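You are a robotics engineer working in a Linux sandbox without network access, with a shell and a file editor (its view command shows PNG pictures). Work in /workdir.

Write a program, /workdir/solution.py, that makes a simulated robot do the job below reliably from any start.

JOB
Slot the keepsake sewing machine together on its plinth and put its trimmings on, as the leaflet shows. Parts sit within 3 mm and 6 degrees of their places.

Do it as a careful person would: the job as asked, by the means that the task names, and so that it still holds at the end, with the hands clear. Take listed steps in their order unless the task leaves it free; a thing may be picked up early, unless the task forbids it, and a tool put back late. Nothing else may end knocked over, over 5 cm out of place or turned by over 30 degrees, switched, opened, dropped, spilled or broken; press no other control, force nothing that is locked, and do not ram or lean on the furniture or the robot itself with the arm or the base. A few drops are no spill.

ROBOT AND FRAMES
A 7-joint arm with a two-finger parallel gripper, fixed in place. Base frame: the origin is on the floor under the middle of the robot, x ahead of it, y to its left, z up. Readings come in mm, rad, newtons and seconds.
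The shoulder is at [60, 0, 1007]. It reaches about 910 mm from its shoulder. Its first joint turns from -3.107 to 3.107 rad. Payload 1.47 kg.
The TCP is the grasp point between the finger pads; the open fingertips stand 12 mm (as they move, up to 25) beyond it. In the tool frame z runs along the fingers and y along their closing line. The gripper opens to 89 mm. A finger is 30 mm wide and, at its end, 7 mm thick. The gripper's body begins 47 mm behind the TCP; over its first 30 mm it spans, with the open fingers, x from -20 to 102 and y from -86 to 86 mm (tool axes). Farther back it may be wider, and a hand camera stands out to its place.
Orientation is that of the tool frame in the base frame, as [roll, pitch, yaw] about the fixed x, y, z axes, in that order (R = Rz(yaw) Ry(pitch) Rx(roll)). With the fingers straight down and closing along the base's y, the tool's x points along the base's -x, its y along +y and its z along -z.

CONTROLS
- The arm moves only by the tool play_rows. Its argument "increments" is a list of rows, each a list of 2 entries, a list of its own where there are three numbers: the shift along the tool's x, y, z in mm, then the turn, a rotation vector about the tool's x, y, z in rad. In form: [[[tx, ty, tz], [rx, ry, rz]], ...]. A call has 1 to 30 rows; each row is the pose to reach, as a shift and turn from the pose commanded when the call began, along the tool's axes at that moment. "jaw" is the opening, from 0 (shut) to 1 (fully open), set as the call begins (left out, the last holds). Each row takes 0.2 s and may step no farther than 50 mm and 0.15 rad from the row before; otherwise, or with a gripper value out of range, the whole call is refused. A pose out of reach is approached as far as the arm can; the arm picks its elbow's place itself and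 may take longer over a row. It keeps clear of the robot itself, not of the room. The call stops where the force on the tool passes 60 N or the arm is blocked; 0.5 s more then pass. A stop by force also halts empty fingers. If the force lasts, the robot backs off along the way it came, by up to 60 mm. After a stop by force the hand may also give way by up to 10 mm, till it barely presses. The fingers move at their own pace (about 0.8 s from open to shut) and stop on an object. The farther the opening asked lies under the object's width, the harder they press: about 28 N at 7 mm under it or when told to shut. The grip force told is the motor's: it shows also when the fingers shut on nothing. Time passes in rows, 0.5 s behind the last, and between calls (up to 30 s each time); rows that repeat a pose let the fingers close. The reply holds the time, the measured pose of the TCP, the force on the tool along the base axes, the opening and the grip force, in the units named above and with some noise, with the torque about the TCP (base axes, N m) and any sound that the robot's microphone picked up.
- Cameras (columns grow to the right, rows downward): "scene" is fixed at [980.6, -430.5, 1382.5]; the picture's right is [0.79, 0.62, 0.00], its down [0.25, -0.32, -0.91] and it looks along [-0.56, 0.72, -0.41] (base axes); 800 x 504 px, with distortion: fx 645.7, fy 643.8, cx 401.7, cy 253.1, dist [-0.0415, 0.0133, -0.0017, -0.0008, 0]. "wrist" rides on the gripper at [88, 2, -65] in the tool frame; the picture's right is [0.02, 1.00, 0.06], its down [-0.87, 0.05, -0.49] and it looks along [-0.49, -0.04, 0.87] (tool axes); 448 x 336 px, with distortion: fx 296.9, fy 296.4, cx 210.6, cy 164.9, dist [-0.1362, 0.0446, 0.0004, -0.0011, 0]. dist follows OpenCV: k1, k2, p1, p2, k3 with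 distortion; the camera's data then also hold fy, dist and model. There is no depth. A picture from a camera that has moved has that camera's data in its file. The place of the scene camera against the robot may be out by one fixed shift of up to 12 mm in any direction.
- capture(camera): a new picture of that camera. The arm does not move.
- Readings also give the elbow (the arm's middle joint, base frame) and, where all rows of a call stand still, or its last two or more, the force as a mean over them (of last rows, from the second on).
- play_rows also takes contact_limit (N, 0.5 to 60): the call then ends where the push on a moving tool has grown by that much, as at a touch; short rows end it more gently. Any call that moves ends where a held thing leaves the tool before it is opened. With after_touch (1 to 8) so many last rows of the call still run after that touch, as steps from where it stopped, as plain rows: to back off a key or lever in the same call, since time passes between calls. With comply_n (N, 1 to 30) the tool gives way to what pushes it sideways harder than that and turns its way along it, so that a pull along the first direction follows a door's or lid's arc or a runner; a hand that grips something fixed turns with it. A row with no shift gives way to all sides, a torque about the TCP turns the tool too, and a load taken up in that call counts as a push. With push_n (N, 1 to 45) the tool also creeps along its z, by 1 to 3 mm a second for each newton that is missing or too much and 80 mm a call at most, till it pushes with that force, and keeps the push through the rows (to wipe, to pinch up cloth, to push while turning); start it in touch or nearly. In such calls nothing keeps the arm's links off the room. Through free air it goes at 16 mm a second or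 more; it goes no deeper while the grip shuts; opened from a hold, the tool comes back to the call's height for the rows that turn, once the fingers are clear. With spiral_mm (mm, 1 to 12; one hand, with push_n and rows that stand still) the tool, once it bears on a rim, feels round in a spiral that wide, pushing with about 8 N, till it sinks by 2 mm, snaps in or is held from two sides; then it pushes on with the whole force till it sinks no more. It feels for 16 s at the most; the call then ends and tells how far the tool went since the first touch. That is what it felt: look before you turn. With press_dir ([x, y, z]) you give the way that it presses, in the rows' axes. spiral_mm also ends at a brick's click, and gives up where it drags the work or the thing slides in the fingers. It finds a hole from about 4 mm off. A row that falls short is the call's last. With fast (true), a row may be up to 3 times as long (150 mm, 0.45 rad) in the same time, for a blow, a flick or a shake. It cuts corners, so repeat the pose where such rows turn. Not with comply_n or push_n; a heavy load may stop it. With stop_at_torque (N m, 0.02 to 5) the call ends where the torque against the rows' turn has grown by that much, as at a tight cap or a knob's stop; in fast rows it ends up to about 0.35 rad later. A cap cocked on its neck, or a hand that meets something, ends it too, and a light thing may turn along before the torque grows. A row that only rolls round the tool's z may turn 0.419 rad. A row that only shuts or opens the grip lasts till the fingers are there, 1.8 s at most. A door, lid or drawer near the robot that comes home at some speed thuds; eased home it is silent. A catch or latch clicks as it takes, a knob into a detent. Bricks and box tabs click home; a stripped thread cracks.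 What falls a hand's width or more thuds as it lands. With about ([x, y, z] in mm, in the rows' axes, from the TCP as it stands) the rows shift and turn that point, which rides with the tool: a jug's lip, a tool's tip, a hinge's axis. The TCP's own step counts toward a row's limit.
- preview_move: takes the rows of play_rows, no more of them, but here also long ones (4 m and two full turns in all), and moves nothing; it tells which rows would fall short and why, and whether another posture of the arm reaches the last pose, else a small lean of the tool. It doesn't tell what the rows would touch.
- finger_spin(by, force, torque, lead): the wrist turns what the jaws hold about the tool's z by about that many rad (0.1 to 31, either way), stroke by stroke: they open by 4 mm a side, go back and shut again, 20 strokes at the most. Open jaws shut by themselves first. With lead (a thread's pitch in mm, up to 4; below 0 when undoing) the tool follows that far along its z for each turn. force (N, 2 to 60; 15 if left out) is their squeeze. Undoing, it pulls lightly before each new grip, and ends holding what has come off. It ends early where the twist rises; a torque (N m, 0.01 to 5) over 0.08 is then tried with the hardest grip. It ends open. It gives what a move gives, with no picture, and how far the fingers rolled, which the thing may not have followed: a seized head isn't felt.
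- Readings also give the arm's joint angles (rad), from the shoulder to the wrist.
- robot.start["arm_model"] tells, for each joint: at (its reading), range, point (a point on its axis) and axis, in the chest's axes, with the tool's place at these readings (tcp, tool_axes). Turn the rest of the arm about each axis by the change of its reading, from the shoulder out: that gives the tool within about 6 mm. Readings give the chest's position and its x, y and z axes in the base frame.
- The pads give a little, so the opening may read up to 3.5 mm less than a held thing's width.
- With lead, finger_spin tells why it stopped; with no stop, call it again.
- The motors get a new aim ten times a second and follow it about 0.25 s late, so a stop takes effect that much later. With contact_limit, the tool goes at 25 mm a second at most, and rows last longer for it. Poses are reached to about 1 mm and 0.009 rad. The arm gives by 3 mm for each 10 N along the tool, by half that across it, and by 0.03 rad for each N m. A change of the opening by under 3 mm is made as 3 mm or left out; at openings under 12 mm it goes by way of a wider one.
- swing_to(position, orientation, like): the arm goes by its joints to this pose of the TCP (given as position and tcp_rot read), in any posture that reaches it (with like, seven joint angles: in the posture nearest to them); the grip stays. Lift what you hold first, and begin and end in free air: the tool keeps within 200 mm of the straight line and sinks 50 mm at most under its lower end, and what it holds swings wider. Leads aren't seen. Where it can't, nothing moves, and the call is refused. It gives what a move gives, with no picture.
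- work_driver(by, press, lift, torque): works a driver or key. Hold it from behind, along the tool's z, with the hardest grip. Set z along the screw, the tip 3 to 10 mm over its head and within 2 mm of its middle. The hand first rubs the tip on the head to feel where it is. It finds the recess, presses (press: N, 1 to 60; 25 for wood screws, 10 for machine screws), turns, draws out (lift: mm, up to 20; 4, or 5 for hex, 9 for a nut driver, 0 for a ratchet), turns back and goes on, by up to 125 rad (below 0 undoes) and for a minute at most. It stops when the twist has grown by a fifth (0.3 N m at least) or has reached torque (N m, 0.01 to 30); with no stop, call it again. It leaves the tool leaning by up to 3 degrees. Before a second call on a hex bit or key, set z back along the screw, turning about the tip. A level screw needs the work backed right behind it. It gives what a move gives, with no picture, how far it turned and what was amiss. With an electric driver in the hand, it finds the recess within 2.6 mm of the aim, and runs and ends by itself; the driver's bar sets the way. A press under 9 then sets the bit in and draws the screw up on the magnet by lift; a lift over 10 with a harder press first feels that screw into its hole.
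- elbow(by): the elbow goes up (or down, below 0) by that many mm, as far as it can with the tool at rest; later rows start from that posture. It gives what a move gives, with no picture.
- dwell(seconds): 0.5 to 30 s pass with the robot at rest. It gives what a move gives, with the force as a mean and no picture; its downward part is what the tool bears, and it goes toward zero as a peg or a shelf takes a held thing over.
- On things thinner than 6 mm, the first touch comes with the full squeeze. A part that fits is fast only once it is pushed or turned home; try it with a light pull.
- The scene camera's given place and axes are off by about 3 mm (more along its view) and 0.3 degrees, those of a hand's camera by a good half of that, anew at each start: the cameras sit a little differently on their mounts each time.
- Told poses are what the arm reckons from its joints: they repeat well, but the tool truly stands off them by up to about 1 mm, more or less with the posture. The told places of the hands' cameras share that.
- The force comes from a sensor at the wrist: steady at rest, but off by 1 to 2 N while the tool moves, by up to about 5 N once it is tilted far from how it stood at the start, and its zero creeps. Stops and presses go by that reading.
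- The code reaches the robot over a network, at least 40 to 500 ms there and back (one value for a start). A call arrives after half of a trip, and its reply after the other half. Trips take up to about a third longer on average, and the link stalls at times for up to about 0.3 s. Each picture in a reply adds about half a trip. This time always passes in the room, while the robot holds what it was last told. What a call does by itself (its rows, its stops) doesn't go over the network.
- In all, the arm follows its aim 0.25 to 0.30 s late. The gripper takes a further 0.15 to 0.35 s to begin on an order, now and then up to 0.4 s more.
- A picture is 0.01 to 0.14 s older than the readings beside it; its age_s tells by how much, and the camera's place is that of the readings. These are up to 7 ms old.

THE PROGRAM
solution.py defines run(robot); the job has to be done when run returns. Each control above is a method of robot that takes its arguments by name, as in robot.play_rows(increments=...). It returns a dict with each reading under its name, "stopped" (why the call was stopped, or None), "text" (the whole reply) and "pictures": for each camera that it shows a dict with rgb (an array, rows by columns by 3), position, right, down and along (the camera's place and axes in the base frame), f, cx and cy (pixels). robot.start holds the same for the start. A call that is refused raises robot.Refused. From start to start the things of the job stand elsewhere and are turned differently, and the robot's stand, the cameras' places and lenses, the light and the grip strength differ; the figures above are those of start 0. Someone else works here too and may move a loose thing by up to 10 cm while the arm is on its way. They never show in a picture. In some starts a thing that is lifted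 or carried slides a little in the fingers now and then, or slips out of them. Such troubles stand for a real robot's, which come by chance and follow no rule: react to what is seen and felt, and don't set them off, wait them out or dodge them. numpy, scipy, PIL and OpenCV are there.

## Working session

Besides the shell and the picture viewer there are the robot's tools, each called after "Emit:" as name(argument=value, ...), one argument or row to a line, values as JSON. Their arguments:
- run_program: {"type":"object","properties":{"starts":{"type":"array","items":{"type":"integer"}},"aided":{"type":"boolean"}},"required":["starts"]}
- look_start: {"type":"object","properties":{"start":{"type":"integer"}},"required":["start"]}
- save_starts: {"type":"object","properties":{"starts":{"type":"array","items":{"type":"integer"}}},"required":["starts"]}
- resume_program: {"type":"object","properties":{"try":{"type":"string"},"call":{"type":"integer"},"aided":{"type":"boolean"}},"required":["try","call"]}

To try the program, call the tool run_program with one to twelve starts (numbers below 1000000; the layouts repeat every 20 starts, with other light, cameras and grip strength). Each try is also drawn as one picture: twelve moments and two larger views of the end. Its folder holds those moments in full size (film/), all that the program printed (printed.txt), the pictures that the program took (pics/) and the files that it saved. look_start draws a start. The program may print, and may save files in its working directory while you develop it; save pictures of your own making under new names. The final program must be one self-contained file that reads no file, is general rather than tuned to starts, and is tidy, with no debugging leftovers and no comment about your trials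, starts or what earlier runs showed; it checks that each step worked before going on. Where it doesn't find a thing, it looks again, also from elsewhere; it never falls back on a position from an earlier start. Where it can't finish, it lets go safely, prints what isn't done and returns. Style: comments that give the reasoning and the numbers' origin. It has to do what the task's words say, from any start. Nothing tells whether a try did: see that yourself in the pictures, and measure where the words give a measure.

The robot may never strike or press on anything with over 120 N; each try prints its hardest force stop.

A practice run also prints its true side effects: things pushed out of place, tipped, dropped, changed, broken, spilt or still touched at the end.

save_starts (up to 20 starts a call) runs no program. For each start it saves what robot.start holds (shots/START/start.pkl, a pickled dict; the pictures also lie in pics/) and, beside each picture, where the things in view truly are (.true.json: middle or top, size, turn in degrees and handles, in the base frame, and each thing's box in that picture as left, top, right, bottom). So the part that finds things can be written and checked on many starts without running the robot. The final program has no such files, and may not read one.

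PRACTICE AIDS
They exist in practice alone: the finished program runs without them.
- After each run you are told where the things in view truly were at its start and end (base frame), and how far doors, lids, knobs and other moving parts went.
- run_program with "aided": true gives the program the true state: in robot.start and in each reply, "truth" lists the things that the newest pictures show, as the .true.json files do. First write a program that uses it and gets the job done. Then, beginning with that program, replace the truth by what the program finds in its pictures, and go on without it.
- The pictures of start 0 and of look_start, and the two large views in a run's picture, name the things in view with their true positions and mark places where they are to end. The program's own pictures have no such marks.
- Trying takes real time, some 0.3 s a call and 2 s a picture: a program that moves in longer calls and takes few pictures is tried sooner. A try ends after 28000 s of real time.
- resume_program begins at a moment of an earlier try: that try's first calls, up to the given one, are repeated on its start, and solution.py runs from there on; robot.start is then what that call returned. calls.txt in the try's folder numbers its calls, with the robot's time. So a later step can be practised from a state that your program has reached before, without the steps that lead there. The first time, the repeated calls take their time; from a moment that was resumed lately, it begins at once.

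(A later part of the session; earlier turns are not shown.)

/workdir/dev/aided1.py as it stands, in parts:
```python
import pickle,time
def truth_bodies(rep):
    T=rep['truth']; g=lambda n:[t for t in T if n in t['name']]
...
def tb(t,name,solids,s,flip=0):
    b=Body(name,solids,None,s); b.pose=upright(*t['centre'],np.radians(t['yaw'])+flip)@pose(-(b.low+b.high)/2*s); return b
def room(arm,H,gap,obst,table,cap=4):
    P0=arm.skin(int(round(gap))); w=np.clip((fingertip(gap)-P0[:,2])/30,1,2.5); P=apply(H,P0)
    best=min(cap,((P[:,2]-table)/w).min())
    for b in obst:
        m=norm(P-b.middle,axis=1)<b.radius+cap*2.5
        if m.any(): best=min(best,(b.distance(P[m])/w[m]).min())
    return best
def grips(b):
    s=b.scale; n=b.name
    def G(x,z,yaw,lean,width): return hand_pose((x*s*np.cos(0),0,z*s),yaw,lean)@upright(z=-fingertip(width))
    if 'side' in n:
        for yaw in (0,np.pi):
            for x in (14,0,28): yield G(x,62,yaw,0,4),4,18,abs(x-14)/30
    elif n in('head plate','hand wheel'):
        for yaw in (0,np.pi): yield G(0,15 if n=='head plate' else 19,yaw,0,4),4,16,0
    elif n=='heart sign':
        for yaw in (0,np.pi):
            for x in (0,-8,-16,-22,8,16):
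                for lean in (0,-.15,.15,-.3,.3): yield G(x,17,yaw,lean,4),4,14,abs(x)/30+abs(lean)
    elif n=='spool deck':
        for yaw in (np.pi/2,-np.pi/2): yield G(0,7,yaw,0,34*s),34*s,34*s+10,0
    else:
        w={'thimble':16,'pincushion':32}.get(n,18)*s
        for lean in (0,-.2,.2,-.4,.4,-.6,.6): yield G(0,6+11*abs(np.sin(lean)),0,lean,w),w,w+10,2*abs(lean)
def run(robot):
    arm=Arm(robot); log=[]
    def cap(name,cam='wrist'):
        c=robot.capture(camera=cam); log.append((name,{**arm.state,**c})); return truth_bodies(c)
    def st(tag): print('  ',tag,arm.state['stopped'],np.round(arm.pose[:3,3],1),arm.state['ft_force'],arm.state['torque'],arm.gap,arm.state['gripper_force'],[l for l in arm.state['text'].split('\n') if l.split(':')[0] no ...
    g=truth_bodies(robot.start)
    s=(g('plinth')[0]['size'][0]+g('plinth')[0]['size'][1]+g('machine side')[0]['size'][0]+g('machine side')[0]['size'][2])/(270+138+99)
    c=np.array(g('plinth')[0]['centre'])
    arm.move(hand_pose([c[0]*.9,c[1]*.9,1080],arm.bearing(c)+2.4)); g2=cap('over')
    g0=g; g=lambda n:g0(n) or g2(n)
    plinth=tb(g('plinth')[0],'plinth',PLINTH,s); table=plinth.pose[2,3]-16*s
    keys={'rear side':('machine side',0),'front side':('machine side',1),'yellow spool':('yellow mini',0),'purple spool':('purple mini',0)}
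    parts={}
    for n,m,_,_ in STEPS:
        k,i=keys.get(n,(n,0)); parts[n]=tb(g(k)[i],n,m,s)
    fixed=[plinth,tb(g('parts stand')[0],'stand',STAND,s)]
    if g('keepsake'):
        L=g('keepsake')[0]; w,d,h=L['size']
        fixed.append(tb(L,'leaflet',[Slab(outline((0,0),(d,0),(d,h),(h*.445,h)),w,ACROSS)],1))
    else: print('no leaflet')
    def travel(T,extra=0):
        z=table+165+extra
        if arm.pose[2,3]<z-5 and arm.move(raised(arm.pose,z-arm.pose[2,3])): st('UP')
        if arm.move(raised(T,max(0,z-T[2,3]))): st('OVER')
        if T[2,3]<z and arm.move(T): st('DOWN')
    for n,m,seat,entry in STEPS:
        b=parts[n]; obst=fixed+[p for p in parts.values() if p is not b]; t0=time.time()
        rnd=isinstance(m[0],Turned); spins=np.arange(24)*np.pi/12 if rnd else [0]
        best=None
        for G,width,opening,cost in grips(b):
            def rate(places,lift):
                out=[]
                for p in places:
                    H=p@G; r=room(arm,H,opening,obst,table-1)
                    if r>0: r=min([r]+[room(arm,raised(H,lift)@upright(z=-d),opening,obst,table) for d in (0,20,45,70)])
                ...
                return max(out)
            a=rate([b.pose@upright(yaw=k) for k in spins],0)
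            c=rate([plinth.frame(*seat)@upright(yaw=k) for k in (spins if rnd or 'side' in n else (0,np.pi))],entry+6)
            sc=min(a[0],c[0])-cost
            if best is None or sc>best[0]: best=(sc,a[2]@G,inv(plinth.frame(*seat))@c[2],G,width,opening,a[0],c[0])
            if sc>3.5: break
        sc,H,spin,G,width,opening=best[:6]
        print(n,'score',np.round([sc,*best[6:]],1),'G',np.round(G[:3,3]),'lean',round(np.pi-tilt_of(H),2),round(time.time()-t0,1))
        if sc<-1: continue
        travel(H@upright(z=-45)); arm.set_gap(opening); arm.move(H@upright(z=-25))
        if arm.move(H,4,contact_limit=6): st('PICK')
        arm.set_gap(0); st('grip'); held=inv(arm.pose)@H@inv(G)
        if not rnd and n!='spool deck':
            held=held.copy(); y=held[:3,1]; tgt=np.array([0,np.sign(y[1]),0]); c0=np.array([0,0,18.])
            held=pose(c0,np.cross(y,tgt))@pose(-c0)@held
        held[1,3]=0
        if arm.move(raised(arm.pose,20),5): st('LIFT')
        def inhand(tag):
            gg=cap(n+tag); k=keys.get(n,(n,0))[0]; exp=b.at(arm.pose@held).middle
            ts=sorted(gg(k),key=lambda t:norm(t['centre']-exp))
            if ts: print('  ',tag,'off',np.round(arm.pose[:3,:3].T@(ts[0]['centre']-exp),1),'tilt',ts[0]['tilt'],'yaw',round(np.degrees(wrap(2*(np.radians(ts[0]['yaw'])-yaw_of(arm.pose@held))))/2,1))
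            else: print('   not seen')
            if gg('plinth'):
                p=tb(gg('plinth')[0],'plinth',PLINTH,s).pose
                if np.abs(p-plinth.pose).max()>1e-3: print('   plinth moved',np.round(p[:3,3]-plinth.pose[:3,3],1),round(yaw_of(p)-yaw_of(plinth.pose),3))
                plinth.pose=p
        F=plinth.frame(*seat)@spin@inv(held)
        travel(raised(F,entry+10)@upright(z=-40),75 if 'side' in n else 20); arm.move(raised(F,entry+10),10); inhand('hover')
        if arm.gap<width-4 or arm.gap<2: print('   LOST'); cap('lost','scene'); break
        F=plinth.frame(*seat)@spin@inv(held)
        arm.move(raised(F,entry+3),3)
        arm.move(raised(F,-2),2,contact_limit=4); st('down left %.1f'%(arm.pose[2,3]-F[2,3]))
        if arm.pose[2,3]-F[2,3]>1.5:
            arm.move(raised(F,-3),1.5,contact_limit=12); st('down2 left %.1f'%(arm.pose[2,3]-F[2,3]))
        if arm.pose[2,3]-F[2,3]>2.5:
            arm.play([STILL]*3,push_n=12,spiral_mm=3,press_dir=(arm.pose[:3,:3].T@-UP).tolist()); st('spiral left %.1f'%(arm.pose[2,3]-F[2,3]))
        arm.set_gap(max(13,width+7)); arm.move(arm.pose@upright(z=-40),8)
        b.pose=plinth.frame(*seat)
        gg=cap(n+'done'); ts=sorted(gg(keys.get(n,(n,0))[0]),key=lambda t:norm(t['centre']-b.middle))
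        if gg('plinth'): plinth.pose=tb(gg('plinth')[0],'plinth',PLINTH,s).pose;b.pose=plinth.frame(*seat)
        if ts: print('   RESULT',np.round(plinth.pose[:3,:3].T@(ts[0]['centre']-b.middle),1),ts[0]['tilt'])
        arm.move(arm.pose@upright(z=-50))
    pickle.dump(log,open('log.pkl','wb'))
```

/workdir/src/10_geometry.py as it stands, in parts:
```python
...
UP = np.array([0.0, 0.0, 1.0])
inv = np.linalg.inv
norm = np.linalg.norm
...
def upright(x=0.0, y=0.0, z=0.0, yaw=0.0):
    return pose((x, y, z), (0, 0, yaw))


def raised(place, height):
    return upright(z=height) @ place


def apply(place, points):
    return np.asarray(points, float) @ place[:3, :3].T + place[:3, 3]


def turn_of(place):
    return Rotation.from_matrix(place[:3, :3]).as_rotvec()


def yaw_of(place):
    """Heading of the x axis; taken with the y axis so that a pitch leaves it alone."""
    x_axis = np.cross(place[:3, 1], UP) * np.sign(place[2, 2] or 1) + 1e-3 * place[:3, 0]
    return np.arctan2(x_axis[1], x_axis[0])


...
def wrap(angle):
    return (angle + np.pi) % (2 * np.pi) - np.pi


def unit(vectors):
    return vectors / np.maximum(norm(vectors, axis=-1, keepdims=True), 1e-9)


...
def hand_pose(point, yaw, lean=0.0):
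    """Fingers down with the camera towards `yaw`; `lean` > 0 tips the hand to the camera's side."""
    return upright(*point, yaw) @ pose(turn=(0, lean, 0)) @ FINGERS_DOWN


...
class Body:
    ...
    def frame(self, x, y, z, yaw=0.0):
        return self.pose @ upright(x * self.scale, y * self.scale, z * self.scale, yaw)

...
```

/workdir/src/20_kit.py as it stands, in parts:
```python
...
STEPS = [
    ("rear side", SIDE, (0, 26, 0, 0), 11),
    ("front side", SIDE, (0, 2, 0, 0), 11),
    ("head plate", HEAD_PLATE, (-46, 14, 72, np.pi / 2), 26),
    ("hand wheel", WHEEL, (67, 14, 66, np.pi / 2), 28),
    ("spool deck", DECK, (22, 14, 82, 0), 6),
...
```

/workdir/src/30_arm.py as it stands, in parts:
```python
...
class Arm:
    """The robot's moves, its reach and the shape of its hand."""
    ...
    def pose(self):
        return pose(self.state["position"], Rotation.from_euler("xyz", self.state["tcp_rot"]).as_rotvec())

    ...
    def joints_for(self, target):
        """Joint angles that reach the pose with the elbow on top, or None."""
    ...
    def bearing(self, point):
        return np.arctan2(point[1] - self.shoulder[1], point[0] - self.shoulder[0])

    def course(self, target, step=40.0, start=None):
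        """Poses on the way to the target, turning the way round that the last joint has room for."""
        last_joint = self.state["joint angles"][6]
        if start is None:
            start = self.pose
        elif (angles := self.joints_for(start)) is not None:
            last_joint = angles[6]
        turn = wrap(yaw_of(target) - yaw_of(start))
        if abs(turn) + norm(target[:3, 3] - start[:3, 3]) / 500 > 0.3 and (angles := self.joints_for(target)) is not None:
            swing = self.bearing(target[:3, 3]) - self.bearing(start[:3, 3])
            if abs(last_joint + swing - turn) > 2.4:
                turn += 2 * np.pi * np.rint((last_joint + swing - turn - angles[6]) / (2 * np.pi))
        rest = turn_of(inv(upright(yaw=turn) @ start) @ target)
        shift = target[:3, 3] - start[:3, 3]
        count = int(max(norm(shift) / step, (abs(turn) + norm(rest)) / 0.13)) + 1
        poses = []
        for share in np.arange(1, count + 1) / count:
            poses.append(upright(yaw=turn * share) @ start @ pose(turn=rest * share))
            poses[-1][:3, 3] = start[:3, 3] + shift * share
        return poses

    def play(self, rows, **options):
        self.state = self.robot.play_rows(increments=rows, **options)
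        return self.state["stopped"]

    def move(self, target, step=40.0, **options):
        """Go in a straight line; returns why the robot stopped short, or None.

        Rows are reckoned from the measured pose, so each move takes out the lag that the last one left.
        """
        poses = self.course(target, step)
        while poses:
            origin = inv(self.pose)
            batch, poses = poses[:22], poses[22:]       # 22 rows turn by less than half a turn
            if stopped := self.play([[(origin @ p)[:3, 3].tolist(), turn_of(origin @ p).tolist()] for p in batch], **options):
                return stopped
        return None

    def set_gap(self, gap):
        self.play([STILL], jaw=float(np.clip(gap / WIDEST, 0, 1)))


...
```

```bash
cd /workdir; cat $(ls -d runs/* | tail -1)/printed.txt | cut -c1-420 | head -48
```

```text
rear side score [4. 4. 4.] G [13.  0. 84.] lean 0.0 0.1
   grip None [266.6 510.9 831.8] [-0.2, -0.3, -0.3] [0.05, -0.06, 0.0] 3.6 26.4 ['mean force: [-0.24, -0.26, -0.33]']
   hover off [1.8 0.2 4.2] tilt 2 yaw -0.1
   down left 6.6 stopped in row 7: the force on the tool changed by as much as was asked; the commanded pose now lies on the row's line, as far along as the tool got [437.  394.3 839.1] [-0.5, -0.1, 1.0] [0.08, 0.1, 0.01] 3.6 25.5 ["stopped in row 7: the force on the tool changed by as much as was asked; the commanded pose now lies on the row's line, as far along as the tool got"]
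   down2 left 5.3 stopped in row 7: the force on the tool changed by as much as was asked; the commanded pose now lies on the row's line, as far along as the tool got [437.7 394.8 837.8] [-0.1, -0.3, 0.9] [0.06, 0.03, 0.01] 4.0 26.1 ["stopped in row 7: the force on the tool changed by as much as was asked; the commanded pose now lies on the row's line, as far along as the tool got"]
   spiral left 3.7 None [438.3 392.3 836.2] [-2.0, 3.3, 7.0] [0.15, 0.07, 0.09] 3.6 25.7 ['mean force: [-0.3, -0.75, 7.34]', 'the tool went since the first touch: [0.6, -1.9, -1.4]']
   RESULT [-0.1  0.5 -0.7] 0
front side score [-1.  4. -1.] G [13.  0. 84.] lean 0.0 0.1
   grip None [227.8 484.2 832.1] [-0.2, 0.0, -0.7] [0.0, -0.04, 0.0] 4.0 26.3 ['mean force: [-0.19, -0.01, -0.61]']
   hover off [-1.   0.8  0.2] tilt 0 yaw 0.0
   down left -0.6 None [424.7 374.4 832.2] [-1.2, -0.1, 2.2] [-0.12, -0.13, -0.02] 3.6 25.8 []
   RESULT [ 0.2  0.5 -0.7] 0
head plate score [2.4 4.  2.4] G [ 0.  0. 39.] lean 0.0 0.1
   grip None [155.  500.5 789. ] [0.1, 0.2, -0.1] [-0.03, 0.01, 0.0] 4.0 26.3 ['mean force: [0.07, 0.17, -0.13]']
   hover off [ 0.5  0.3 -0.5] tilt 0 yaw 0.3
   down left -1.0 None [384.5 416.2 855.5] [-0.6, -0.2, 1.3] [0.02, -0.04, 0.01] 3.6 26.3 []
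   RESULT [-0.2  0.9 -0.5] 0
hand wheel score [2.4 4.  2.4] G [ 0.  0. 43.] lean 0.0 0.1
   grip None [202.2 432.8 796.8] [-0.1, 0.3, 0.1] [-0.05, -0.02, 0.01] 4.0 25.9 ['mean force: [-0.14, 0.36, 0.03]']
   hover off [-0.2 -0.1  0. ] tilt 1 yaw 0.3
   down left -0.2 None [473.4 354.5 854.3] [-0.3, -0.1, 2.7] [-0.07, 0.02, 0.03] 3.6 26.3 []
   RESULT [-0.6  0.5 -0.7] 0
spool deck score [4. 4. 4.] G [-0.  0. 31.] lean 0.0 0.1
   grip None [555.8 314.1 764.2] [-0.3, -0.1, -0.1] [0.01, -0.03, 0.0] 31.7 27.7 ['mean force: [-0.29, 0.0, -0.15]']
   hover off [0.1 0.3 0.5] tilt 0 yaw -0.1
   down left 2.4 stopped in row 6: the force on the tool changed by as much as was asked; the commanded pose now lies on the row's line, as far along as the tool got [438.9 378.8 860.5] [-0.8, 0.2, -0.2] [0.01, -0.05, 0.0] 32.4 28.1 ["stopped in row 6: the force on the tool changed by as much as was asked; the commanded pose now lies on the row's line, as far along as the tool got"]
   down2 left -0.2 None [437.9 379.1 857.9] [-0.5, 0.1, 2.9] [0.11, 0.06, 0.01] 32.4 27.7 []
   RESULT [ 0.   0.1 -0.9] 0
yellow spool score [4. 4. 4.] G [ 0.  0. 31.] lean 0.0 0.5
   grip None [274.2 291.4 764.1] [-0.2, -0.3, 0.2] [0.06, -0.02, 0.01] 16.6 28.1 ['mean force: [-0.29, -0.27, 0.15]']
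   hover off [-1.   0.2 -0.1] tilt 0 yaw 44.9
   down left -0.2 None [426.6 387.5 861.6] [-0.7, -0.4, 2.4] [0.07, -0.04, 0.02] 16.6 27.8 []
   RESULT [-0.1 -0.2 -0.7] 0
purple spool score [4. 4. 4.] G [ 0.  0. 31.] lean 0.0 0.3
   grip None [561.9 164.2 763.5] [-0.2, 0.1, -0.1] [0.0, -0.02, 0.0] 16.6 27.9 ['mean force: [-0.21, -0.01, -0.11]']
   hover off [-0.6 -0.3  0. ] tilt 0 yaw 14.3
   down left -0.4 None [450.4 370.2 860.8] [-0.2, 0.0, 2.1] [0.02, 0.0, 0.0] 16.6 28.1 []
   RESULT [ 0.6 -0.4 -0.7] 0
thimble score [0.8 1.6 4. ] G [-10.   0.  33.] lean 0.4 1.4
   grip None [431.3 470.4 765.5] [-0.1, -0.1, 0.0] [0.02, -0.02, 0.02] 16.6 28.0 ['mean force: [-0.16, -0.19, -0.12]']
   hover off [-0.6  0.2 -0.2] tilt 0 yaw -45.1
   down left -0.7 None [444.2 315.1 780.8] [-0.2, -0.2, 2.3] [0.08, -0.05, -0.01] 16.6 27.4 []
   RESULT [-0.2  0.9  0. ] 0
pincushion score [3.6 4.  4. ] G [ 5.  0. 32.] lean 0.2 1.0
   grip None [452.2 211.9 765.8] [0.1, -0.2, 0.3] [0.01, 0.04, 0.0] 29.2 27.9 ['mean force: [0.09, -0.23, 0.22]']
   hover off [ 0.4 -0.1 -0.3] tilt 0 yaw 45.1
   down left -0.4 stopped in row 8: the force on the tool changed by as much as was asked; the commanded pose now lies on the row's line, as far along as the tool got [344.9 390.4 781. ] [-0.4, -0.4, 0.3] [0.05, -0.06, 0.0] 29.2 28.5 ["stopped in row 8: the force on the tool changed by as much as was asked; the commanded pose now lies on the row's line, as far along as the tool got"]
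   RESULT [ 0.3  0.2 -0.6] 0
```

```bash
cd /workdir
python - <<'EOF'
s=open('dev/aided1.py').read()
s=s.replace("import pickle,time\n","""import pickle,time,builtins
_f=open('dbg.txt','w')
def print(*a): builtins.print(*a,file=_f,flush=True)
""")
s=s.replace("""        for yaw in (0,np.pi):
            for x in (0,-8,-16,-22,8,16):
                for lean in (0,-.15,.15,-.3,.3): yield G(x,17,yaw,lean,4),4,14,abs(x)/30+abs(lean)""","""        for yaw in (np.pi/2,-np.pi/2):
            for lean in (0,-.15,.15,-.3,.3): yield G(0,9,yaw,lean,54*s),54*s,54*s+8,abs(lean)""")
s=s.replace("4,18,abs(x-14)/30","4,13,abs(x-14)/30")
s=s.replace("arm.state['stopped'],np.round","(arm.state['stopped'] or '')[:90].replace('the force on the tool changed by as much as was asked','touch'),np.round").replace("if l.split(':')[0] not in","if not l.startswith('stopped') and l.split(':')[0] not in")
s=s.replace("""    for n,m,seat,entry in STEPS:
        b=parts[n]""","""    def aim(c,yaw,d,lean=0):
        H=hand_pose((0,0,0),yaw,lean); H[:3,3]=c-apply(H@arm.mount,(0,-.08*d,d)); return H
    S=fixed[1].middle; c=plinth.middle; right=unit(np.cross(c-arm.shoulder,UP))
    for k,q in enumerate([S,c,c+right*200]):
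        arm.move(aim(q,arm.bearing(q)+2.6,400)); cap('over%d'%k)
    cap('scene0','scene')
    for k,(dy,lean) in enumerate([(2.6,0),(1.3,-.2),(-1.3,0),(-2.6,-.3)]):
        H=aim(c,arm.bearing(c)+dy,235,lean); print('cal',room(arm,H,89,fixed+list(parts.values()),table,30),H[2,3]-table)
        H[2,3]=max(H[2,3],table+140)
        if arm.move(H): st('CAL')
        cap('cal%d'%k)
    for n,m,seat,entry in STEPS[:7]+[STEPS[9]]+STEPS[7:9]:
        b=parts[n]""")
s=s.replace("""        travel(H@upright(z=-45)); arm.set_gap(opening); arm.move(H@upright(z=-25))
""","""        side=np.sign(H[:3,1]@(arm.shoulder-H[:3,3]))*50
        V=H@upright(0,side,-80); V=raised(V,max(0,table+140-V[2,3]))
        travel(V); gg=cap(n+' look')
        ts=sorted(gg(keys.get(n,(n,0))[0]),key=lambda t:norm(t['centre']-b.middle))
        if not ts or norm(ts[0]['centre']-b.middle)>3:
            print('   MOVED',b.middle,ts)
            if not ts: continue
            H=tb(ts[0],n,m,s).pose@inv(b.pose)@H if not rnd else pose(ts[0]['centre']-b.middle)@H; b.pose=tb(ts[0],n,m,s).pose
        if ts[0]['tilt']>4: print('   TILTED'); arm.move(H@upright(z=-40)); cap(n+' pre'); continue
        arm.move(raised(H@upright(z=-60),max(0,V[2,3]-H[2,3]-60)),jaw=(opening+12)/89);arm.move(H@upright(z=-40)); gg=cap(n+' pre')
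        ts=sorted(gg(keys.get(n,(n,0))[0]),key=lambda t:norm(t['centre']-b.middle))
        if not ts or norm(ts[0]['centre']-b.middle)>3: print('   MOVED2',b.middle,ts)
        arm.set_gap(opening)
""")
s=s.replace("""        F=plinth.frame(*seat)@spin@inv(held)
        travel(""","""        F=plinth.frame(*seat)@spin@inv(held); inhand(' lift')
        travel(""")
s=s.replace("inhand('hover')\n","inhand(' hover')\n        if width<5: cap(n+' hoverS','scene')\n").replace("cap(n+'done')","cap(n+' done')").replace("cap('lost','scene'); break","cap('lost','scene'); continue")
s=s.replace("    pickle.dump(log","    travel(aim(plinth.middle+[0,0,50],arm.bearing(plinth.middle)+2.6,290)); cap('end'); cap('endS','scene')\n    pickle.dump(log").replace("log=[]","log=[('start',robot.start)]")
s=s.replace("if sc<-1: continue","if sc<-1 or (n.endswith('spool') and parts['spool deck'].pose[2,3]<table+60): continue")
open('dev/aided1.py','w').write(s)
EOF
cat src/10_geometry.py src/20_kit.py src/30_arm.py dev/aided1.py > solution.py; python -c "import solution"
```

```text
(no output)
```

Emit:
run_program(
  starts=[20,21,24,29],
  aided=true,
)

```text
start 20: the program ran to its end; ended at 536 s after 256 calls; force stops 0; side effects: none; picture: runs/008_start20/film.png
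truly, at the start (base frame, mm): slotted plinth middle [313.0, 520.0, 751.0], turned 5.0 degrees; machine side middle [161.0, 671.0, 791.0], turned -22.0 degrees; machine side middle [143.0, 626.0, 791.0], turned -22.0 degrees; pink head plate middle [78.0, 596.0, 762.0], turned 158.0 degrees; hand wheel middle [156.0, 565.0, 765.0], turned 158.0 degrees; heart sign middle [99.0, 532.0, 762.0], turned 158.0 degrees; spool deck middle [600.0, 414.0, 748.0], turned 112.0 degrees; yellow miniature spool middle [269.0, 399.0, 748.0], turned 158.0 degrees; purple miniature spool middle [431.0, 415.0, 748.0], turned -68.0 degrees; pink pincushion middle [214.0, 422.0, 751.0], turned -109.0 degrees; silver thimble middle [435.0, 269.0, 748.0], turned -50.0 degrees; grey rest middle [485.0, 459.0, 744.0], turned 4.0 degrees; keepsake leaflet middle [429.0, 677.0, 886.0], turned -33.0 degrees
truly, at the end (base frame, mm): slotted plinth middle [314.0, 546.0, 751.0], turned 15.0 degrees; machine side middle [314.0, 572.0, 791.0], turned 15.0 degrees; machine side middle [320.0, 550.0, 791.0], turned 15.0 degrees; pink head plate middle [267.0, 548.0, 830.0], turned -75.0 degrees; hand wheel middle [373.0, 576.0, 823.0], turned -75.0 degrees; heart sign middle [311.0, 530.0, 762.0], turned -125.0 degrees; spool deck middle [331.0, 565.0, 844.0], turned -165.0 degrees; yellow miniature spool middle [316.0, 561.0, 848.0], turned -56.0 degrees; purple miniature spool middle [344.0, 569.0, 848.0], turned -23.0 degrees; pink pincushion middle [264.0, 505.0, 766.0], turned -60.0 degrees; silver thimble middle [377.0, 535.0, 763.0], turned 0.0 degrees; keepsake leaflet middle [429.0, 677.0, 886.0], turned -33.0 degrees; grey rest middle [485.0, 459.0, 744.0], turned 4.0 degrees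; grey parts stand middle [127.0, 603.0, 745.0], turned -22.0 degrees; leaf spray middle [39.0, 749.0, 743.0], turned -33.0 degrees

start 21: the program crashed; ended at 208 s after 160 calls; force stops 0; side effects: none; picture: runs/008_start21/film.png
truly, at the start (base frame, mm): slotted plinth middle [426.0, 371.0, 748.0], turned -42.0 degrees; machine side middle [314.0, 526.0, 786.0], turned -34.0 degrees; machine side middle [287.0, 487.0, 786.0], turned -34.0 degrees; pink head plate middle [286.0, 426.0, 758.0], turned 146.0 degrees; hand wheel middle [218.0, 472.0, 761.0], turned 146.0 degrees; heart sign middle [224.0, 406.0, 759.0], turned 146.0 degrees; spool deck middle [656.0, 235.0, 757.0], turned -26.0 degrees; yellow miniature spool middle [404.0, 229.0, 745.0], turned -107.0 degrees; purple miniature spool middle [421.0, 477.0, 745.0], turned -79.0 degrees; pink pincushion middle [519.0, 183.0, 747.0], turned -90.0 degrees; silver thimble middle [563.0, 234.0, 744.0], turned -11.0 degrees; grey rest middle [648.0, 233.0, 740.0], turned -77.0 degrees
truly, at the end (base frame, mm): slotted plinth middle [425.0, 372.0, 748.0], turned -42.0 degrees; machine side middle [446.0, 387.0, 786.0], turned -42.0 degrees; machine side middle [431.0, 369.0, 786.0], turned -42.0 degrees; pink head plate middle [287.0, 425.0, 758.0], turned 147.0 degrees; hand wheel middle [481.0, 340.0, 819.0], turned 48.0 degrees; heart sign middle [224.0, 406.0, 759.0], turned 146.0 degrees; spool deck middle [450.0, 368.0, 839.0], turned 138.0 degrees; yellow miniature spool middle [439.0, 377.0, 843.0], turned 153.0 degrees; purple miniature spool middle [421.0, 477.0, 745.0], turned -79.0 degrees; pink pincushion middle [519.0, 183.0, 747.0], turned -90.0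 degrees; silver thimble middle [563.0, 234.0, 744.0], turned -11.0 degrees; keepsake leaflet middle [592.0, 490.0, 888.0], turned -43.0 degrees; grey parts stand middle [266.0, 468.0, 742.0], turned -34.0 degrees; grey rest middle [648.0, 233.0, 740.0], turned -77.0 degrees; leaf spray middle [219.0, 626.0, 740.0], turned -43.0 degrees; small cream petal ring middle [124.0, 536.0, 742.0], turned 26.0 degrees
Traceback (most recent call last):
  File "solution.py", line 540, in run
    if arm.move(H,4,contact_limit=6): st('PICK')
       ~~~~~~~~^^^^^^^^^^^^^^^^^^^^^
  File "solution.py", line 427, in move
    if stopped := self.play([[(origin @ p)[:3, 3].tolist(), turn_of(origin @ p).tolist()] for p in batch], **options):
                  ~~~~~~~~~^^^^^^^^^^^^^^^^^^^^^^^^^^^^^^^^^^^^^^^^^^^^^^^^^^^^^^^^^^^^^^^^^^^^^^^^^^^^^^^^^^^^^^^^^^
  File "solution.py", line 415, in play
    self.state = self.robot.play_rows(increments=rows, **options)
                 ~~~~~~~~~~~~~~~~~~~~^^^^^^^^^^^^^^^^^^^^^^^^^^^^
Refused: row 1 steps farther than a row can; nothing moved

start 24: the program ran to its end; ended at 382 s after 251 calls; force stops 0; side effects: keep wheel on the floor; picture: runs/008_start24/film.png
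truly, at the start (base frame, mm): slotted plinth middle [397.0, 411.0, 745.0], turned 135.0 degrees; machine side middle [177.0, 572.0, 783.0], turned -7.0 degrees; machine side middle [171.0, 525.0, 783.0], turned -7.0 degrees; pink head plate middle [118.0, 482.0, 755.0], turned 173.0 degrees; hand wheel middle [198.0, 472.0, 758.0], turned 173.0 degrees; heart sign middle [153.0, 428.0, 756.0], turned 173.0 degrees; spool deck middle [393.0, 199.0, 742.0], turned -39.0 degrees; yellow miniature spool middle [416.0, 290.0, 742.0], turned -35.0 degrees; purple miniature spool middle [248.0, 282.0, 742.0], turned -45.0 degrees; pink pincushion middle [292.0, 339.0, 744.0], turned -157.0 degrees; silver thimble middle [326.0, 284.0, 742.0], turned 57.0 degrees; grey rest middle [581.0, 338.0, 738.0], turned 12.0 degrees
truly, at the end (base frame, mm): slotted plinth middle [398.0, 407.0, 745.0], turned 133.0 degrees; machine side middle [176.0, 575.0, 783.0], turned -7.0 degrees; machine side middle [391.0, 409.0, 783.0], turned 133.0 degrees; pink head plate middle [416.0, 364.0, 820.0], turned 43.0 degrees; heart sign middle [425.0, 431.0, 766.0], turned 79.0 degrees; spool deck middle [332.0, 377.0, 750.0], turned -113.0 degrees; yellow miniature spool middle [372.0, 389.0, 755.0], turned -159.0 degrees; purple miniature spool middle [365.0, 422.0, 757.0], turned -14.0 degrees; pink pincushion middle [456.0, 384.0, 759.0], turned -122.0 degrees; silver thimble middle [378.0, 465.0, 757.0], turned -32.0 degrees; keepsake leaflet middle [483.0, 555.0, 865.0], turned -34.0 degrees; grey rest middle [581.0, 338.0, 738.0], turned 12.0 degrees; grey parts stand middle [161.0, 500.0, 739.0], turned -7.0 degrees

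start 29: the program ran to its end; ended at 446 s after 248 calls; force stops 2, the hardest at 73 N; side effects: none; picture: runs/008_start29/film.png
truly, at the start (base frame, mm): slotted plinth middle [168.0, 495.0, 746.0], turned -124.0 degrees; machine side middle [22.0, 591.0, 785.0], turned -19.0 degrees; machine side middle [7.0, 545.0, 785.0], turned -19.0 degrees; pink head plate middle [-56.0, 513.0, 757.0], turned 161.0 degrees; hand wheel middle [22.0, 486.0, 760.0], turned 161.0 degrees; heart sign middle [-33.0, 451.0, 757.0], turned 161.0 degrees; spool deck middle [382.0, 310.0, 743.0], turned 26.0 degrees; yellow miniature spool middle [354.0, 378.0, 743.0], turned -135.0 degrees; purple miniature spool middle [107.0, 345.0, 743.0], turned -9.0 degrees; pink pincushion middle [269.0, 453.0, 745.0], turned -131.0 degrees; silver thimble middle [279.0, 351.0, 743.0], turned 173.0 degrees; keepsake leaflet middle [311.0, 618.0, 878.0], turned -30.0 degrees; grey parts stand middle [-8.0, 522.0, 740.0], turned -19.0 degrees; leaf spray middle [-92.0, 675.0, 738.0], turned -31.0 degrees; small cream petal ring middle [-166.0, 567.0, 741.0], turned 38.0 degrees; grey rest middle [369.0, 424.0, 739.0], turned -16.0 degrees
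truly, at the end (base frame, mm): slotted plinth middle [168.0, 495.0, 746.0], turned -124.0 degrees; machine side middle [185.0, 475.0, 785.0], turned -124.0 degrees; machine side middle [166.0, 488.0, 785.0], turned -124.0 degrees; pink head plate middle [204.0, 524.0, 824.0], turned 147.0 degrees; hand wheel middle [143.0, 434.0, 817.0], turned 146.0 degrees; heart sign middle [106.0, 522.0, 744.0], turned 101.0 degrees; spool deck middle [167.0, 470.0, 838.0], turned 56.0 degrees; yellow miniature spool middle [175.0, 481.0, 842.0], turned -119.0 degrees; purple miniature spool middle [159.0, 458.0, 842.0], turned -128.0 degrees; pink pincushion middle [249.0, 488.0, 745.0], turned -58.0 degrees; silver thimble middle [113.0, 462.0, 758.0], turned -155.0 degrees; keepsake leaflet middle [311.0, 618.0, 878.0], turned -30.0 degrees; grey parts stand middle [-8.0, 522.0, 740.0], turned -19.0 degrees; grey rest middle [369.0, 424.0, 739.0], turned -16.0 degrees; small cream petal ring middle [-166.0, 567.0, 741.0], turned 38.0 degrees; leaf spray middle [-92.0, 675.0, 738.0], turned -31.0 degrees
```

```bash
cd /workdir; cat > dev/sum1.py <<'EOF'
import sys,re,numpy as np
for d in sys.argv[1:]:
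    print('==',d); n=''
    for l in open(d+'/dbg.txt'):
        l=l.rstrip()
        if 'score' in l:
            n=l.split(' score')[0]
            if float(re.findall(r'-?\d+\.?\d*',l)[0])<1 and n!='front side': print(l)
        elif ' off ' in l or 'RESULT' in l:
            v=np.array(re.findall(r'-?\d+\.?\d*',l),float)
            if np.abs(v[:3]).max()>1.7 or v[3]>1: print(n,l)
        elif re.search('MOVED|LOST|TILT|spiral|UP|OVER|DOWN|PICK|LIFT|CAL|not seen|no leaf',l): print(n,l[:230])
EOF
python dev/sum1.py runs/008*
```

```text
== runs/008_start20
front side    spiral left -0.1  [327.6 527.4 837.7] [-2.9, -0.1, 7.1] [-0.01, -0.05, 0.06] 4.1 21.5 ['mean force: [-0.15, -0.53, 7.5]', 'the tool went since the first touch: [1.0, 2.8, -0.4]']
heart sign     hover off [ -0.3   6.8 -20.8] tilt 36 yaw 53.2
heart sign    spiral left 54.0  [336.8 509.2 838.1] [-2.5, 0.3, 9.1] [0.2, -0.2, 0.08] 26.0 16.5 ['mean force: [-0.57, 0.44, 8.04]', 'the tool went since the first touch: [1.9, 1.3, 0.2]']
heart sign    RESULT [-6.1 17.3 -0.3] 76
thimble score [-0.8  4.   0. ] G [10.  0. 33.] lean 0.4 2.2
pincushion score [0.7 4.  1.1] G [ 5.  0. 32.] lean 0.2 2.3
== runs/008_start21
head plate    LIFT stopped in row 5: the held thing left the tool; the commanded pose is now the measured one [285.4 426.3 810.8] [0.1, 0.1, 0.0] [-0.01, 0.01, -0.01] 0.0 20.7 []
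head plate     lift off [-1.3 -0.1 20.6] tilt 1 yaw 1.0
head plate     hover off [-65.6 -94.4 103.8] tilt 0 yaw -81.4
head plate    LOST
== runs/008_start24
rear side    UP stopped in row 4: the held thing left the tool; the commanded pose is now the measured one [184.  570.4 972.4] [0.0, 0.2, 0.3] [-0.02, 0.0, 0.0] 0.0 19.5 []
rear side     hover off [233.3 -55.3  19.2] tilt 0 yaw 38.3
rear side    LOST
head plate    RESULT [ 0.5  2.5 -0.6] 4
hand wheel    spiral left 15.8  [346.8 453.1 867. ] [-0.7, 0.2, 9.0] [0.07, -0.02, 0.01] 3.6 23.8 ['mean force: [-0.55, 0.32, 7.82]', 'the tool went since the first touch: [0.7, 2.6, -0.7]']
hand wheel    RESULT [ 115. -141. -798.] 109
spool deck    spiral left 3.9  [377.8 415.1 858.6] [-1.7, 1.7, 7.9] [0.11, 0.06, 0.05] 31.3 25.6 ['mean force: [-0.01, -0.02, 8.27]', 'the tool went since the first touch: [2.2, -1.8, -0.3]']
spool deck    RESULT [  0.7  22.3 -78.6] 141
yellow spool    RESULT [ -0.9  19.5 -82.4] 90
purple spool     hover off [ 1.2  0.1 -2.4] tilt 0 yaw 15.1
purple spool    RESULT [ -0.6  -0.3 -80.4] 0
heart sign    spiral left 12.1 stopped in row 3: it sank and bears again, or is held from two sides; the commanded pose i [433.1 434.8 789. ] [0.3, 0.7, 1.5] [-0.06, -0.02, 0.02] 50.4 25.4 ['mean force: [0.4, 1.23, 7.91]', 'the tool went sin
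heart sign    RESULT [-1.5 -6.1 10.3] 1
== runs/008_start29
heart sign     hover off [ 0.3  0.3 -0.1] tilt 3 yaw 57.7
heart sign    spiral left 10.4 stopped in row 3: it sank and bears again, or is held from two sides; the commanded pose i [127.7 526.7 789.6] [0.1, -0.6, 2.4] [0.01, 0.09, 0.01] 52.1 27.8 ['mean force: [-0.45, -0.28, 6.85]', 'the tool went s
heart sign    RESULT [ 12.3 -34.7 -13.1] 103
pincushion    OVER stopped in row 8: the held thing left the tool; the commanded pose is now the measured one [253.7 478.2 917.6] [1.1, 0.1, 0.2] [-0.01, 0.15, 0.02] 0.0 20.7 ['heard: thud', 'stops so far: 2, the hardest at 73 N']
pincushion     hover off [ 72.9 -57.2  50.4] tilt 180 yaw 21.0
pincushion    LOST
```

```bash
cd /workdir; sed -n '/heart sign/,$p' runs/008_start29/dbg.txt | cut -c1-210; echo; sed -n '/heart sign/,/thimble/p' runs/008_start20/dbg.txt | cut -c1-200;  sed -n '/heart sign/,/thimble/p' runs/008_start24/dbg.txt | cut -c1-200; grep cal runs/008*/dbg.txt | cut -c1-50 | head -8
```

```text
heart sign score [3.8 4.  4. ] G [-0.  3. 31.] lean 0.15 0.1
   grip  [-34.  448.7 779.1] [0.8, -0.7, 3.4] [0.02, 0.07, 0.02] 52.1 27.5 ['mean force: [0.62, -0.42, 2.14]']
    lift off [-0.2  1.   0.3] tilt 0 yaw 57.3
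    hover off [ 0.3  0.3 -0.1] tilt 3 yaw 57.7
   down left 68.4 stopped in row 3: touch; the commanded pos [128.3 522.  847.6] [-0.8, -1.0, 5.1] [-0.09, -0.07, -0.03] 52.1 27.7 ['stops so far: 2, the hardest at 73 N']
   down2 left 68.3 stopped in row 8: touch; the commanded pos [128.5 522.  847.5] [0.0, 0.0, 5.2] [-0.08, -0.02, 0.01] 52.1 27.4 ['stops so far: 2, the hardest at 73 N']
   spiral left 10.4 stopped in row 3: it sank and bears again, or is held from two sides; the commanded pose i [127.7 526.7 789.6] [0.1, -0.6, 2.4] [0.01, 0.09, 0.01] 52.1 27.8 ['mean force: [-0.45, -0.28, 6.85
   RESULT [ 12.3 -34.7 -13.1] 103
thimble score [3.6 4.  4. ] G [ 5.  0. 32.] lean 0.2 1.2
   grip  [277.6 355.  765.3] [1.0, -0.1, 1.0] [0.03, 0.17, -0.03] 17.2 27.7 ['mean force: [1.12, -0.17, 0.81]', 'stops so far: 2, the hardest at 73 N']
    lift off [ 0.4 -1.   0.4] tilt 0 yaw 60.0
    hover off [ 0.3 -0.4  0.5] tilt 0 yaw 59.8
   down left 0.2 stopped in row 9: touch; the commanded pos [109.6 464.4 780.6] [0.4, -0.4, 1.4] [0.07, 0.12, 0.0] 17.2 27.7 ['stops so far: 2, the hardest at 73 N']
   RESULT [ 0.2 -0.1 -0.1] 0
pincushion score [2.3 4.  2.7] G [-5.  0. 32.] lean 0.2 2.1
   grip  [274.  454.6 764.1] [1.3, 0.0, 0.4] [-0.04, 0.17, -0.01] 30.7 27.8 ['mean force: [1.21, 0.14, 0.35]', 'stops so far: 2, the hardest at 73 N']
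    lift off [-0.2  0.  -0.2] tilt 0 yaw 30.0
   OVER stopped in row 8: the held thing left the tool; the commanded pose is now the measured one [253.7 478.2 917.6] [1.1, 0.1, 0.2] [-0.01, 0.15, 0.02] 0.0 20.7 ['heard: thud', 'stops so far: 2, the hardest 
    hover off [ 72.9 -57.2  50.4] tilt 180 yaw 21.0
   LOST

heart sign score [3.8 4.  4. ] G [-0.  3. 31.] lean 0.15 0.1
   grip  [ 97.9 529.2 783.8] [-0.4, 0.7, -0.1] [-0.09, -0.05, 0.01] 52.4 23.3 ['mean force: [-0.38, 0.67, 0.0]']
    lift off [-0.4  0.2 -0.1] tilt 0 yaw 57.3
    hover off [ -0.3   6.8 -20.8] tilt 36 yaw 53.2
   plinth moved [1. 2. 0.] 0.0
   down left 54.3 stopped in row 3: touch; the commanded pos [335.4 506.1 838.4] [-0.4, 0.6, 0.2] [-0.09, -0.06, 0.02] 26.0 17.2 []
   down2 left 53.7 stopped in row 10: touch; the commanded po [335.  506.8 837.8] [-0.1, 0.9, 2.3] [-0.07, -0.08, 0.02] 26.0 16.7 []
   spiral left 54.0  [336.8 509.2 838.1] [-2.5, 0.3, 9.1] [0.2, -0.2, 0.08] 26.0 16.5 ['mean force: [-0.57, 0.44, 8.04]', 'the tool went since the first touch: [1.9, 1.3, 0.2]']
   RESULT [-6.1 17.3 -0.3] 76
thimble score [-0.8  4.   0. ] G [10.  0. 33.] lean 0.4 2.2
heart sign score [2.6 2.9 2.9] G [-0. -7. 30.] lean 0.3 0.3
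   grip  [154.2 434.5 777.2] [0.1, 0.3, 0.5] [-0.02, 0.03, 0.0] 50.4 25.6 ['mean force: [0.2, 0.28, 0.46]']
    lift off [ 0.7  0.2 -0.2] tilt 0 yaw -57.3
    hover off [0.8 0.7 0.7] tilt 1 yaw -57.2
   plinth moved [-1. -2.  0.] -0.017
   down left 25.8 stopped in row 3: touch; the commanded pos [430.6 433.5 802.7] [0.2, 0.6, 2.2] [-0.17, -0.02, 0.04] 50.4 25.4 []
   down2 left 24.5 stopped in row 9: touch; the commanded pos [431.3 433.9 801.4] [0.2, 1.0, 2.9] [-0.22, 0.01, 0.04] 50.4 25.2 []
   spiral left 12.1 stopped in row 3: it sank and bears again, or is held from two sides; the commanded pose i [433.1 434.8 789. ] [0.3, 0.7, 1.5] [-0.06, -0.02, 0.02] 50.4 25.4 ['mean force: [0.4, 1.
   RESULT [-1.5 -6.1 10.3] 1
thimble score [2.7 4.  3.5] G [-10.   0.  33.] lean 0.4 2.3
runs/008_start20/dbg.txt:cal 30 155.62914417788647
runs/008_start20/dbg.txt:cal 30 154.27031237226856
runs/008_start20/dbg.txt:cal 30 155.62914417788647
runs/008_start20/dbg.txt:cal 30 151.47710475465635
runs/008_start21/dbg.txt:cal 30 160.66907418278583
runs/008_start21/dbg.txt:cal 30 157.66083757235208
runs/008_start21/dbg.txt:cal 30 160.66907418278595
runs/008_start21/dbg.txt:cal 30 153.98374074369224
```

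View /workdir/runs/008_start29/film.png

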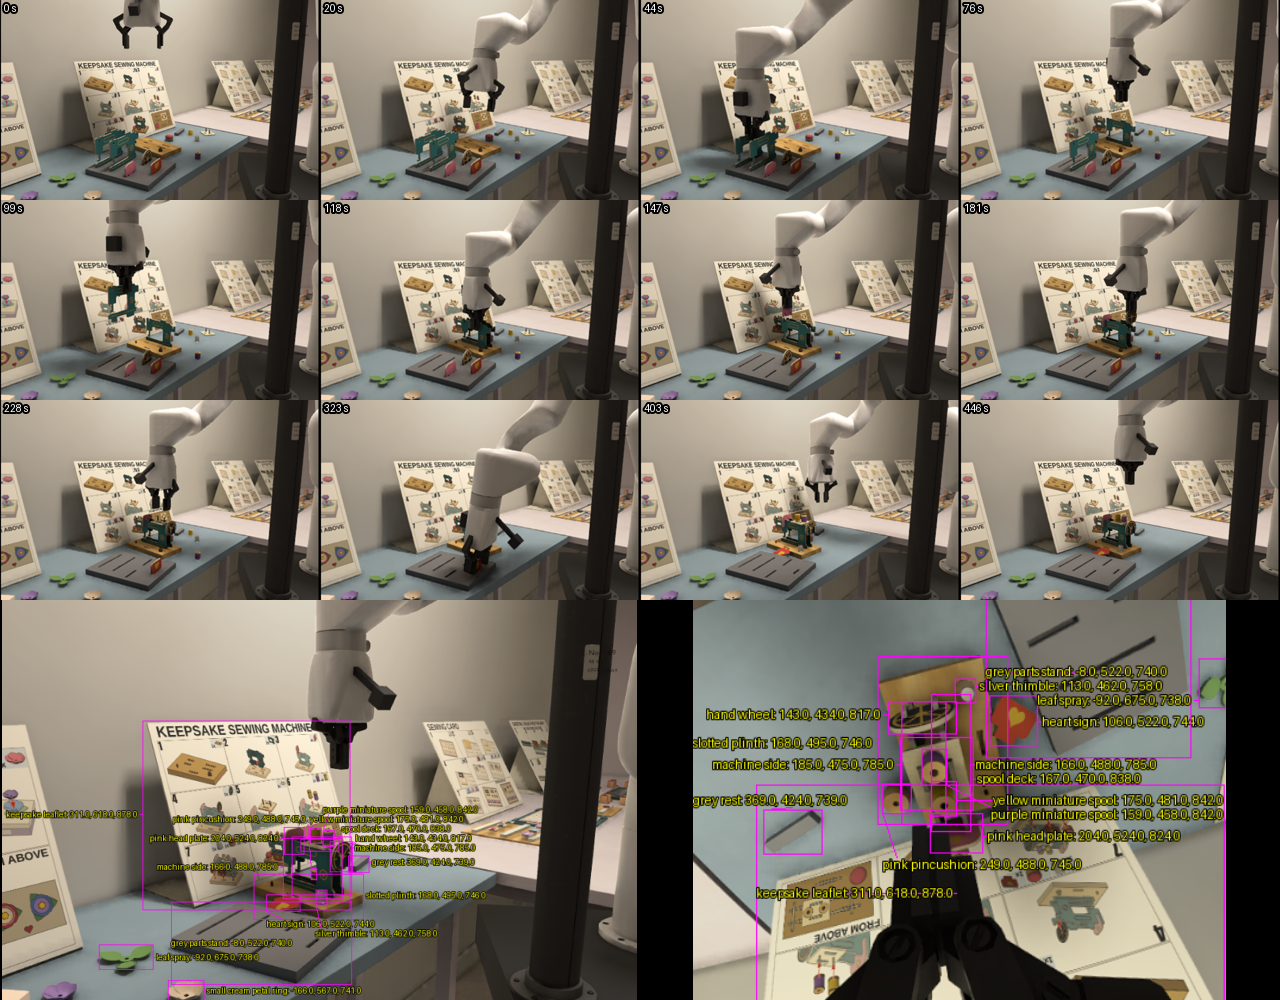

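```bash
cd /workdir
python - <<'EOF'
s=open('src/30_arm.py').read()
old=s[s.index("    def course("):s.index("        rest = turn_of(inv(upright(yaw=turn)")]
new='''    def winding(self, target):
        """The turn about the vertical that leads to the target without running the last joint into its stop."""
        turn = wrap(yaw_of(target) - yaw_of(self.pose))
        angles = self.joints_for(target)
        if angles is None:
            return turn
        expected = self.state["joint angles"][6] + self.bearing(target[:3, 3]) - self.bearing(self.pose[:3, 3]) - turn
        expected += wrap(angles[6] - expected)
        # The joint ends at 3.05, and a swing of the elbow adds a little.
        return turn if abs(expected) < 3.17 else turn + expected - angles[6]

    @staticmethod
    def course(start, target, step, turn=None):
        """Evenly spaced poses that end at the target."""
        if turn is None:
            turn = wrap(yaw_of(target) - yaw_of(start))
'''
s=s.replace(old,new)
old=s[s.index("    def move("):s.index("    def set_gap")]
new='''    def follow(self, poses, **options):
        """Go through the poses; returns why the robot stopped short, or None.

        Rows are reckoned from the measured pose, so each move takes out the lag that the last one left.
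        """
        for first in range(0, len(poses), 22):       # 22 rows turn by less than half a turn
            steps = [inv(self.pose) @ p for p in poses[first:first + 22]]
            if norm(turn_of(steps[0])) > 0.149 or norm(steps[0][:3, 3]) > 49:
                return "the arm fell short"
            if stopped := self.play([[s[:3, 3].tolist(), turn_of(s).tolist()] for s in steps], **options):
                return stopped
        return None

    def move(self, target, step=40.0, **options):
        return self.follow(self.course(self.pose, target, step), **options)

'''
s=s.replace(old,new)
open('src/30_arm.py','w').write(s)
s=open('dev/aided1.py').read()
s=s.replace("if not rnd and n!='spool deck':","if width<5:")
s=s.replace("def run(robot):\n    arm=Arm(robot); log=[('start',robot.start)]","""def run(robot):
    log=[('start',robot.start)]
    try: run2(robot,log)
    finally: pickle.dump(log,open('log.pkl','wb'))
def run2(robot,log):
    arm=Arm(robot)
    def far(T): return arm.follow(arm.course(arm.pose,T,40,arm.winding(T)))""").replace("    pickle.dump(log,open('log.pkl','wb'))\n","")
s=s.replace("arm.move(hand_pose([c[0]","far(hand_pose([c[0]").replace("arm.move(aim(","far(aim(").replace("if arm.move(H): st('CAL')","if far(H): st('CAL')").replace("if arm.move(raised(T,max(0,z-T[2,3])))","if far(raised(T,max(0,z-T[2,3])))")
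s=s.replace("cap('lost','scene'); continue","""lost(n); continue""")
s=s.replace("    for n,m,seat,entry in STEPS[:7]","""    def lost(n):
        k=keys.get(n,(n,0))[0]; arm.move(raised(arm.pose,max(0,table+230-arm.pose[2,3])),jaw=1)
        ts=cap(n+' lostS','scene')(k)+cap(n+' lost0')(k)
        ts=sorted(ts,key=lambda t:-t['tilt'])
        if not ts: print('   LOST unseen'); return
        print('   LOST at',ts[0]['centre'],ts[0]['tilt'],ts[0]['foot_top_z'][0]-table)
        q=np.array(ts[0]['centre'])
        if q[2]<table-20: return
        for j,dy in enumerate([2.5,1.0,-2.0]):
            H=aim(q,arm.bearing(q)+dy,240); H[2,3]=max(H[2,3],table+165); far(H); cap(n+' lost%d'%(j+1))
    for n,m,seat,entry in STEPS[:7]""")
s=s.replace("if sc<-1 or (","if sc<-1.1 or (n in ('head plate','hand wheel','spool deck') and max(norm(parts[k].pose[:3,3]-plinth.pose[:3,3]) for k in ('rear side','front side'))>50) or (")
s=s.replace("if arm.move(raised(arm.pose,20),5): st('LIFT')","print('   t',arm.state['time_s'])\n        if arm.move(raised(arm.pose,20),5): st('LIFT')")
open('dev/aided1.py','w').write(s)
EOF
cat src/10_geometry.py src/20_kit.py src/30_arm.py dev/aided1.py > solution.py; python -c "import solution"
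```

```text
(no output)
```

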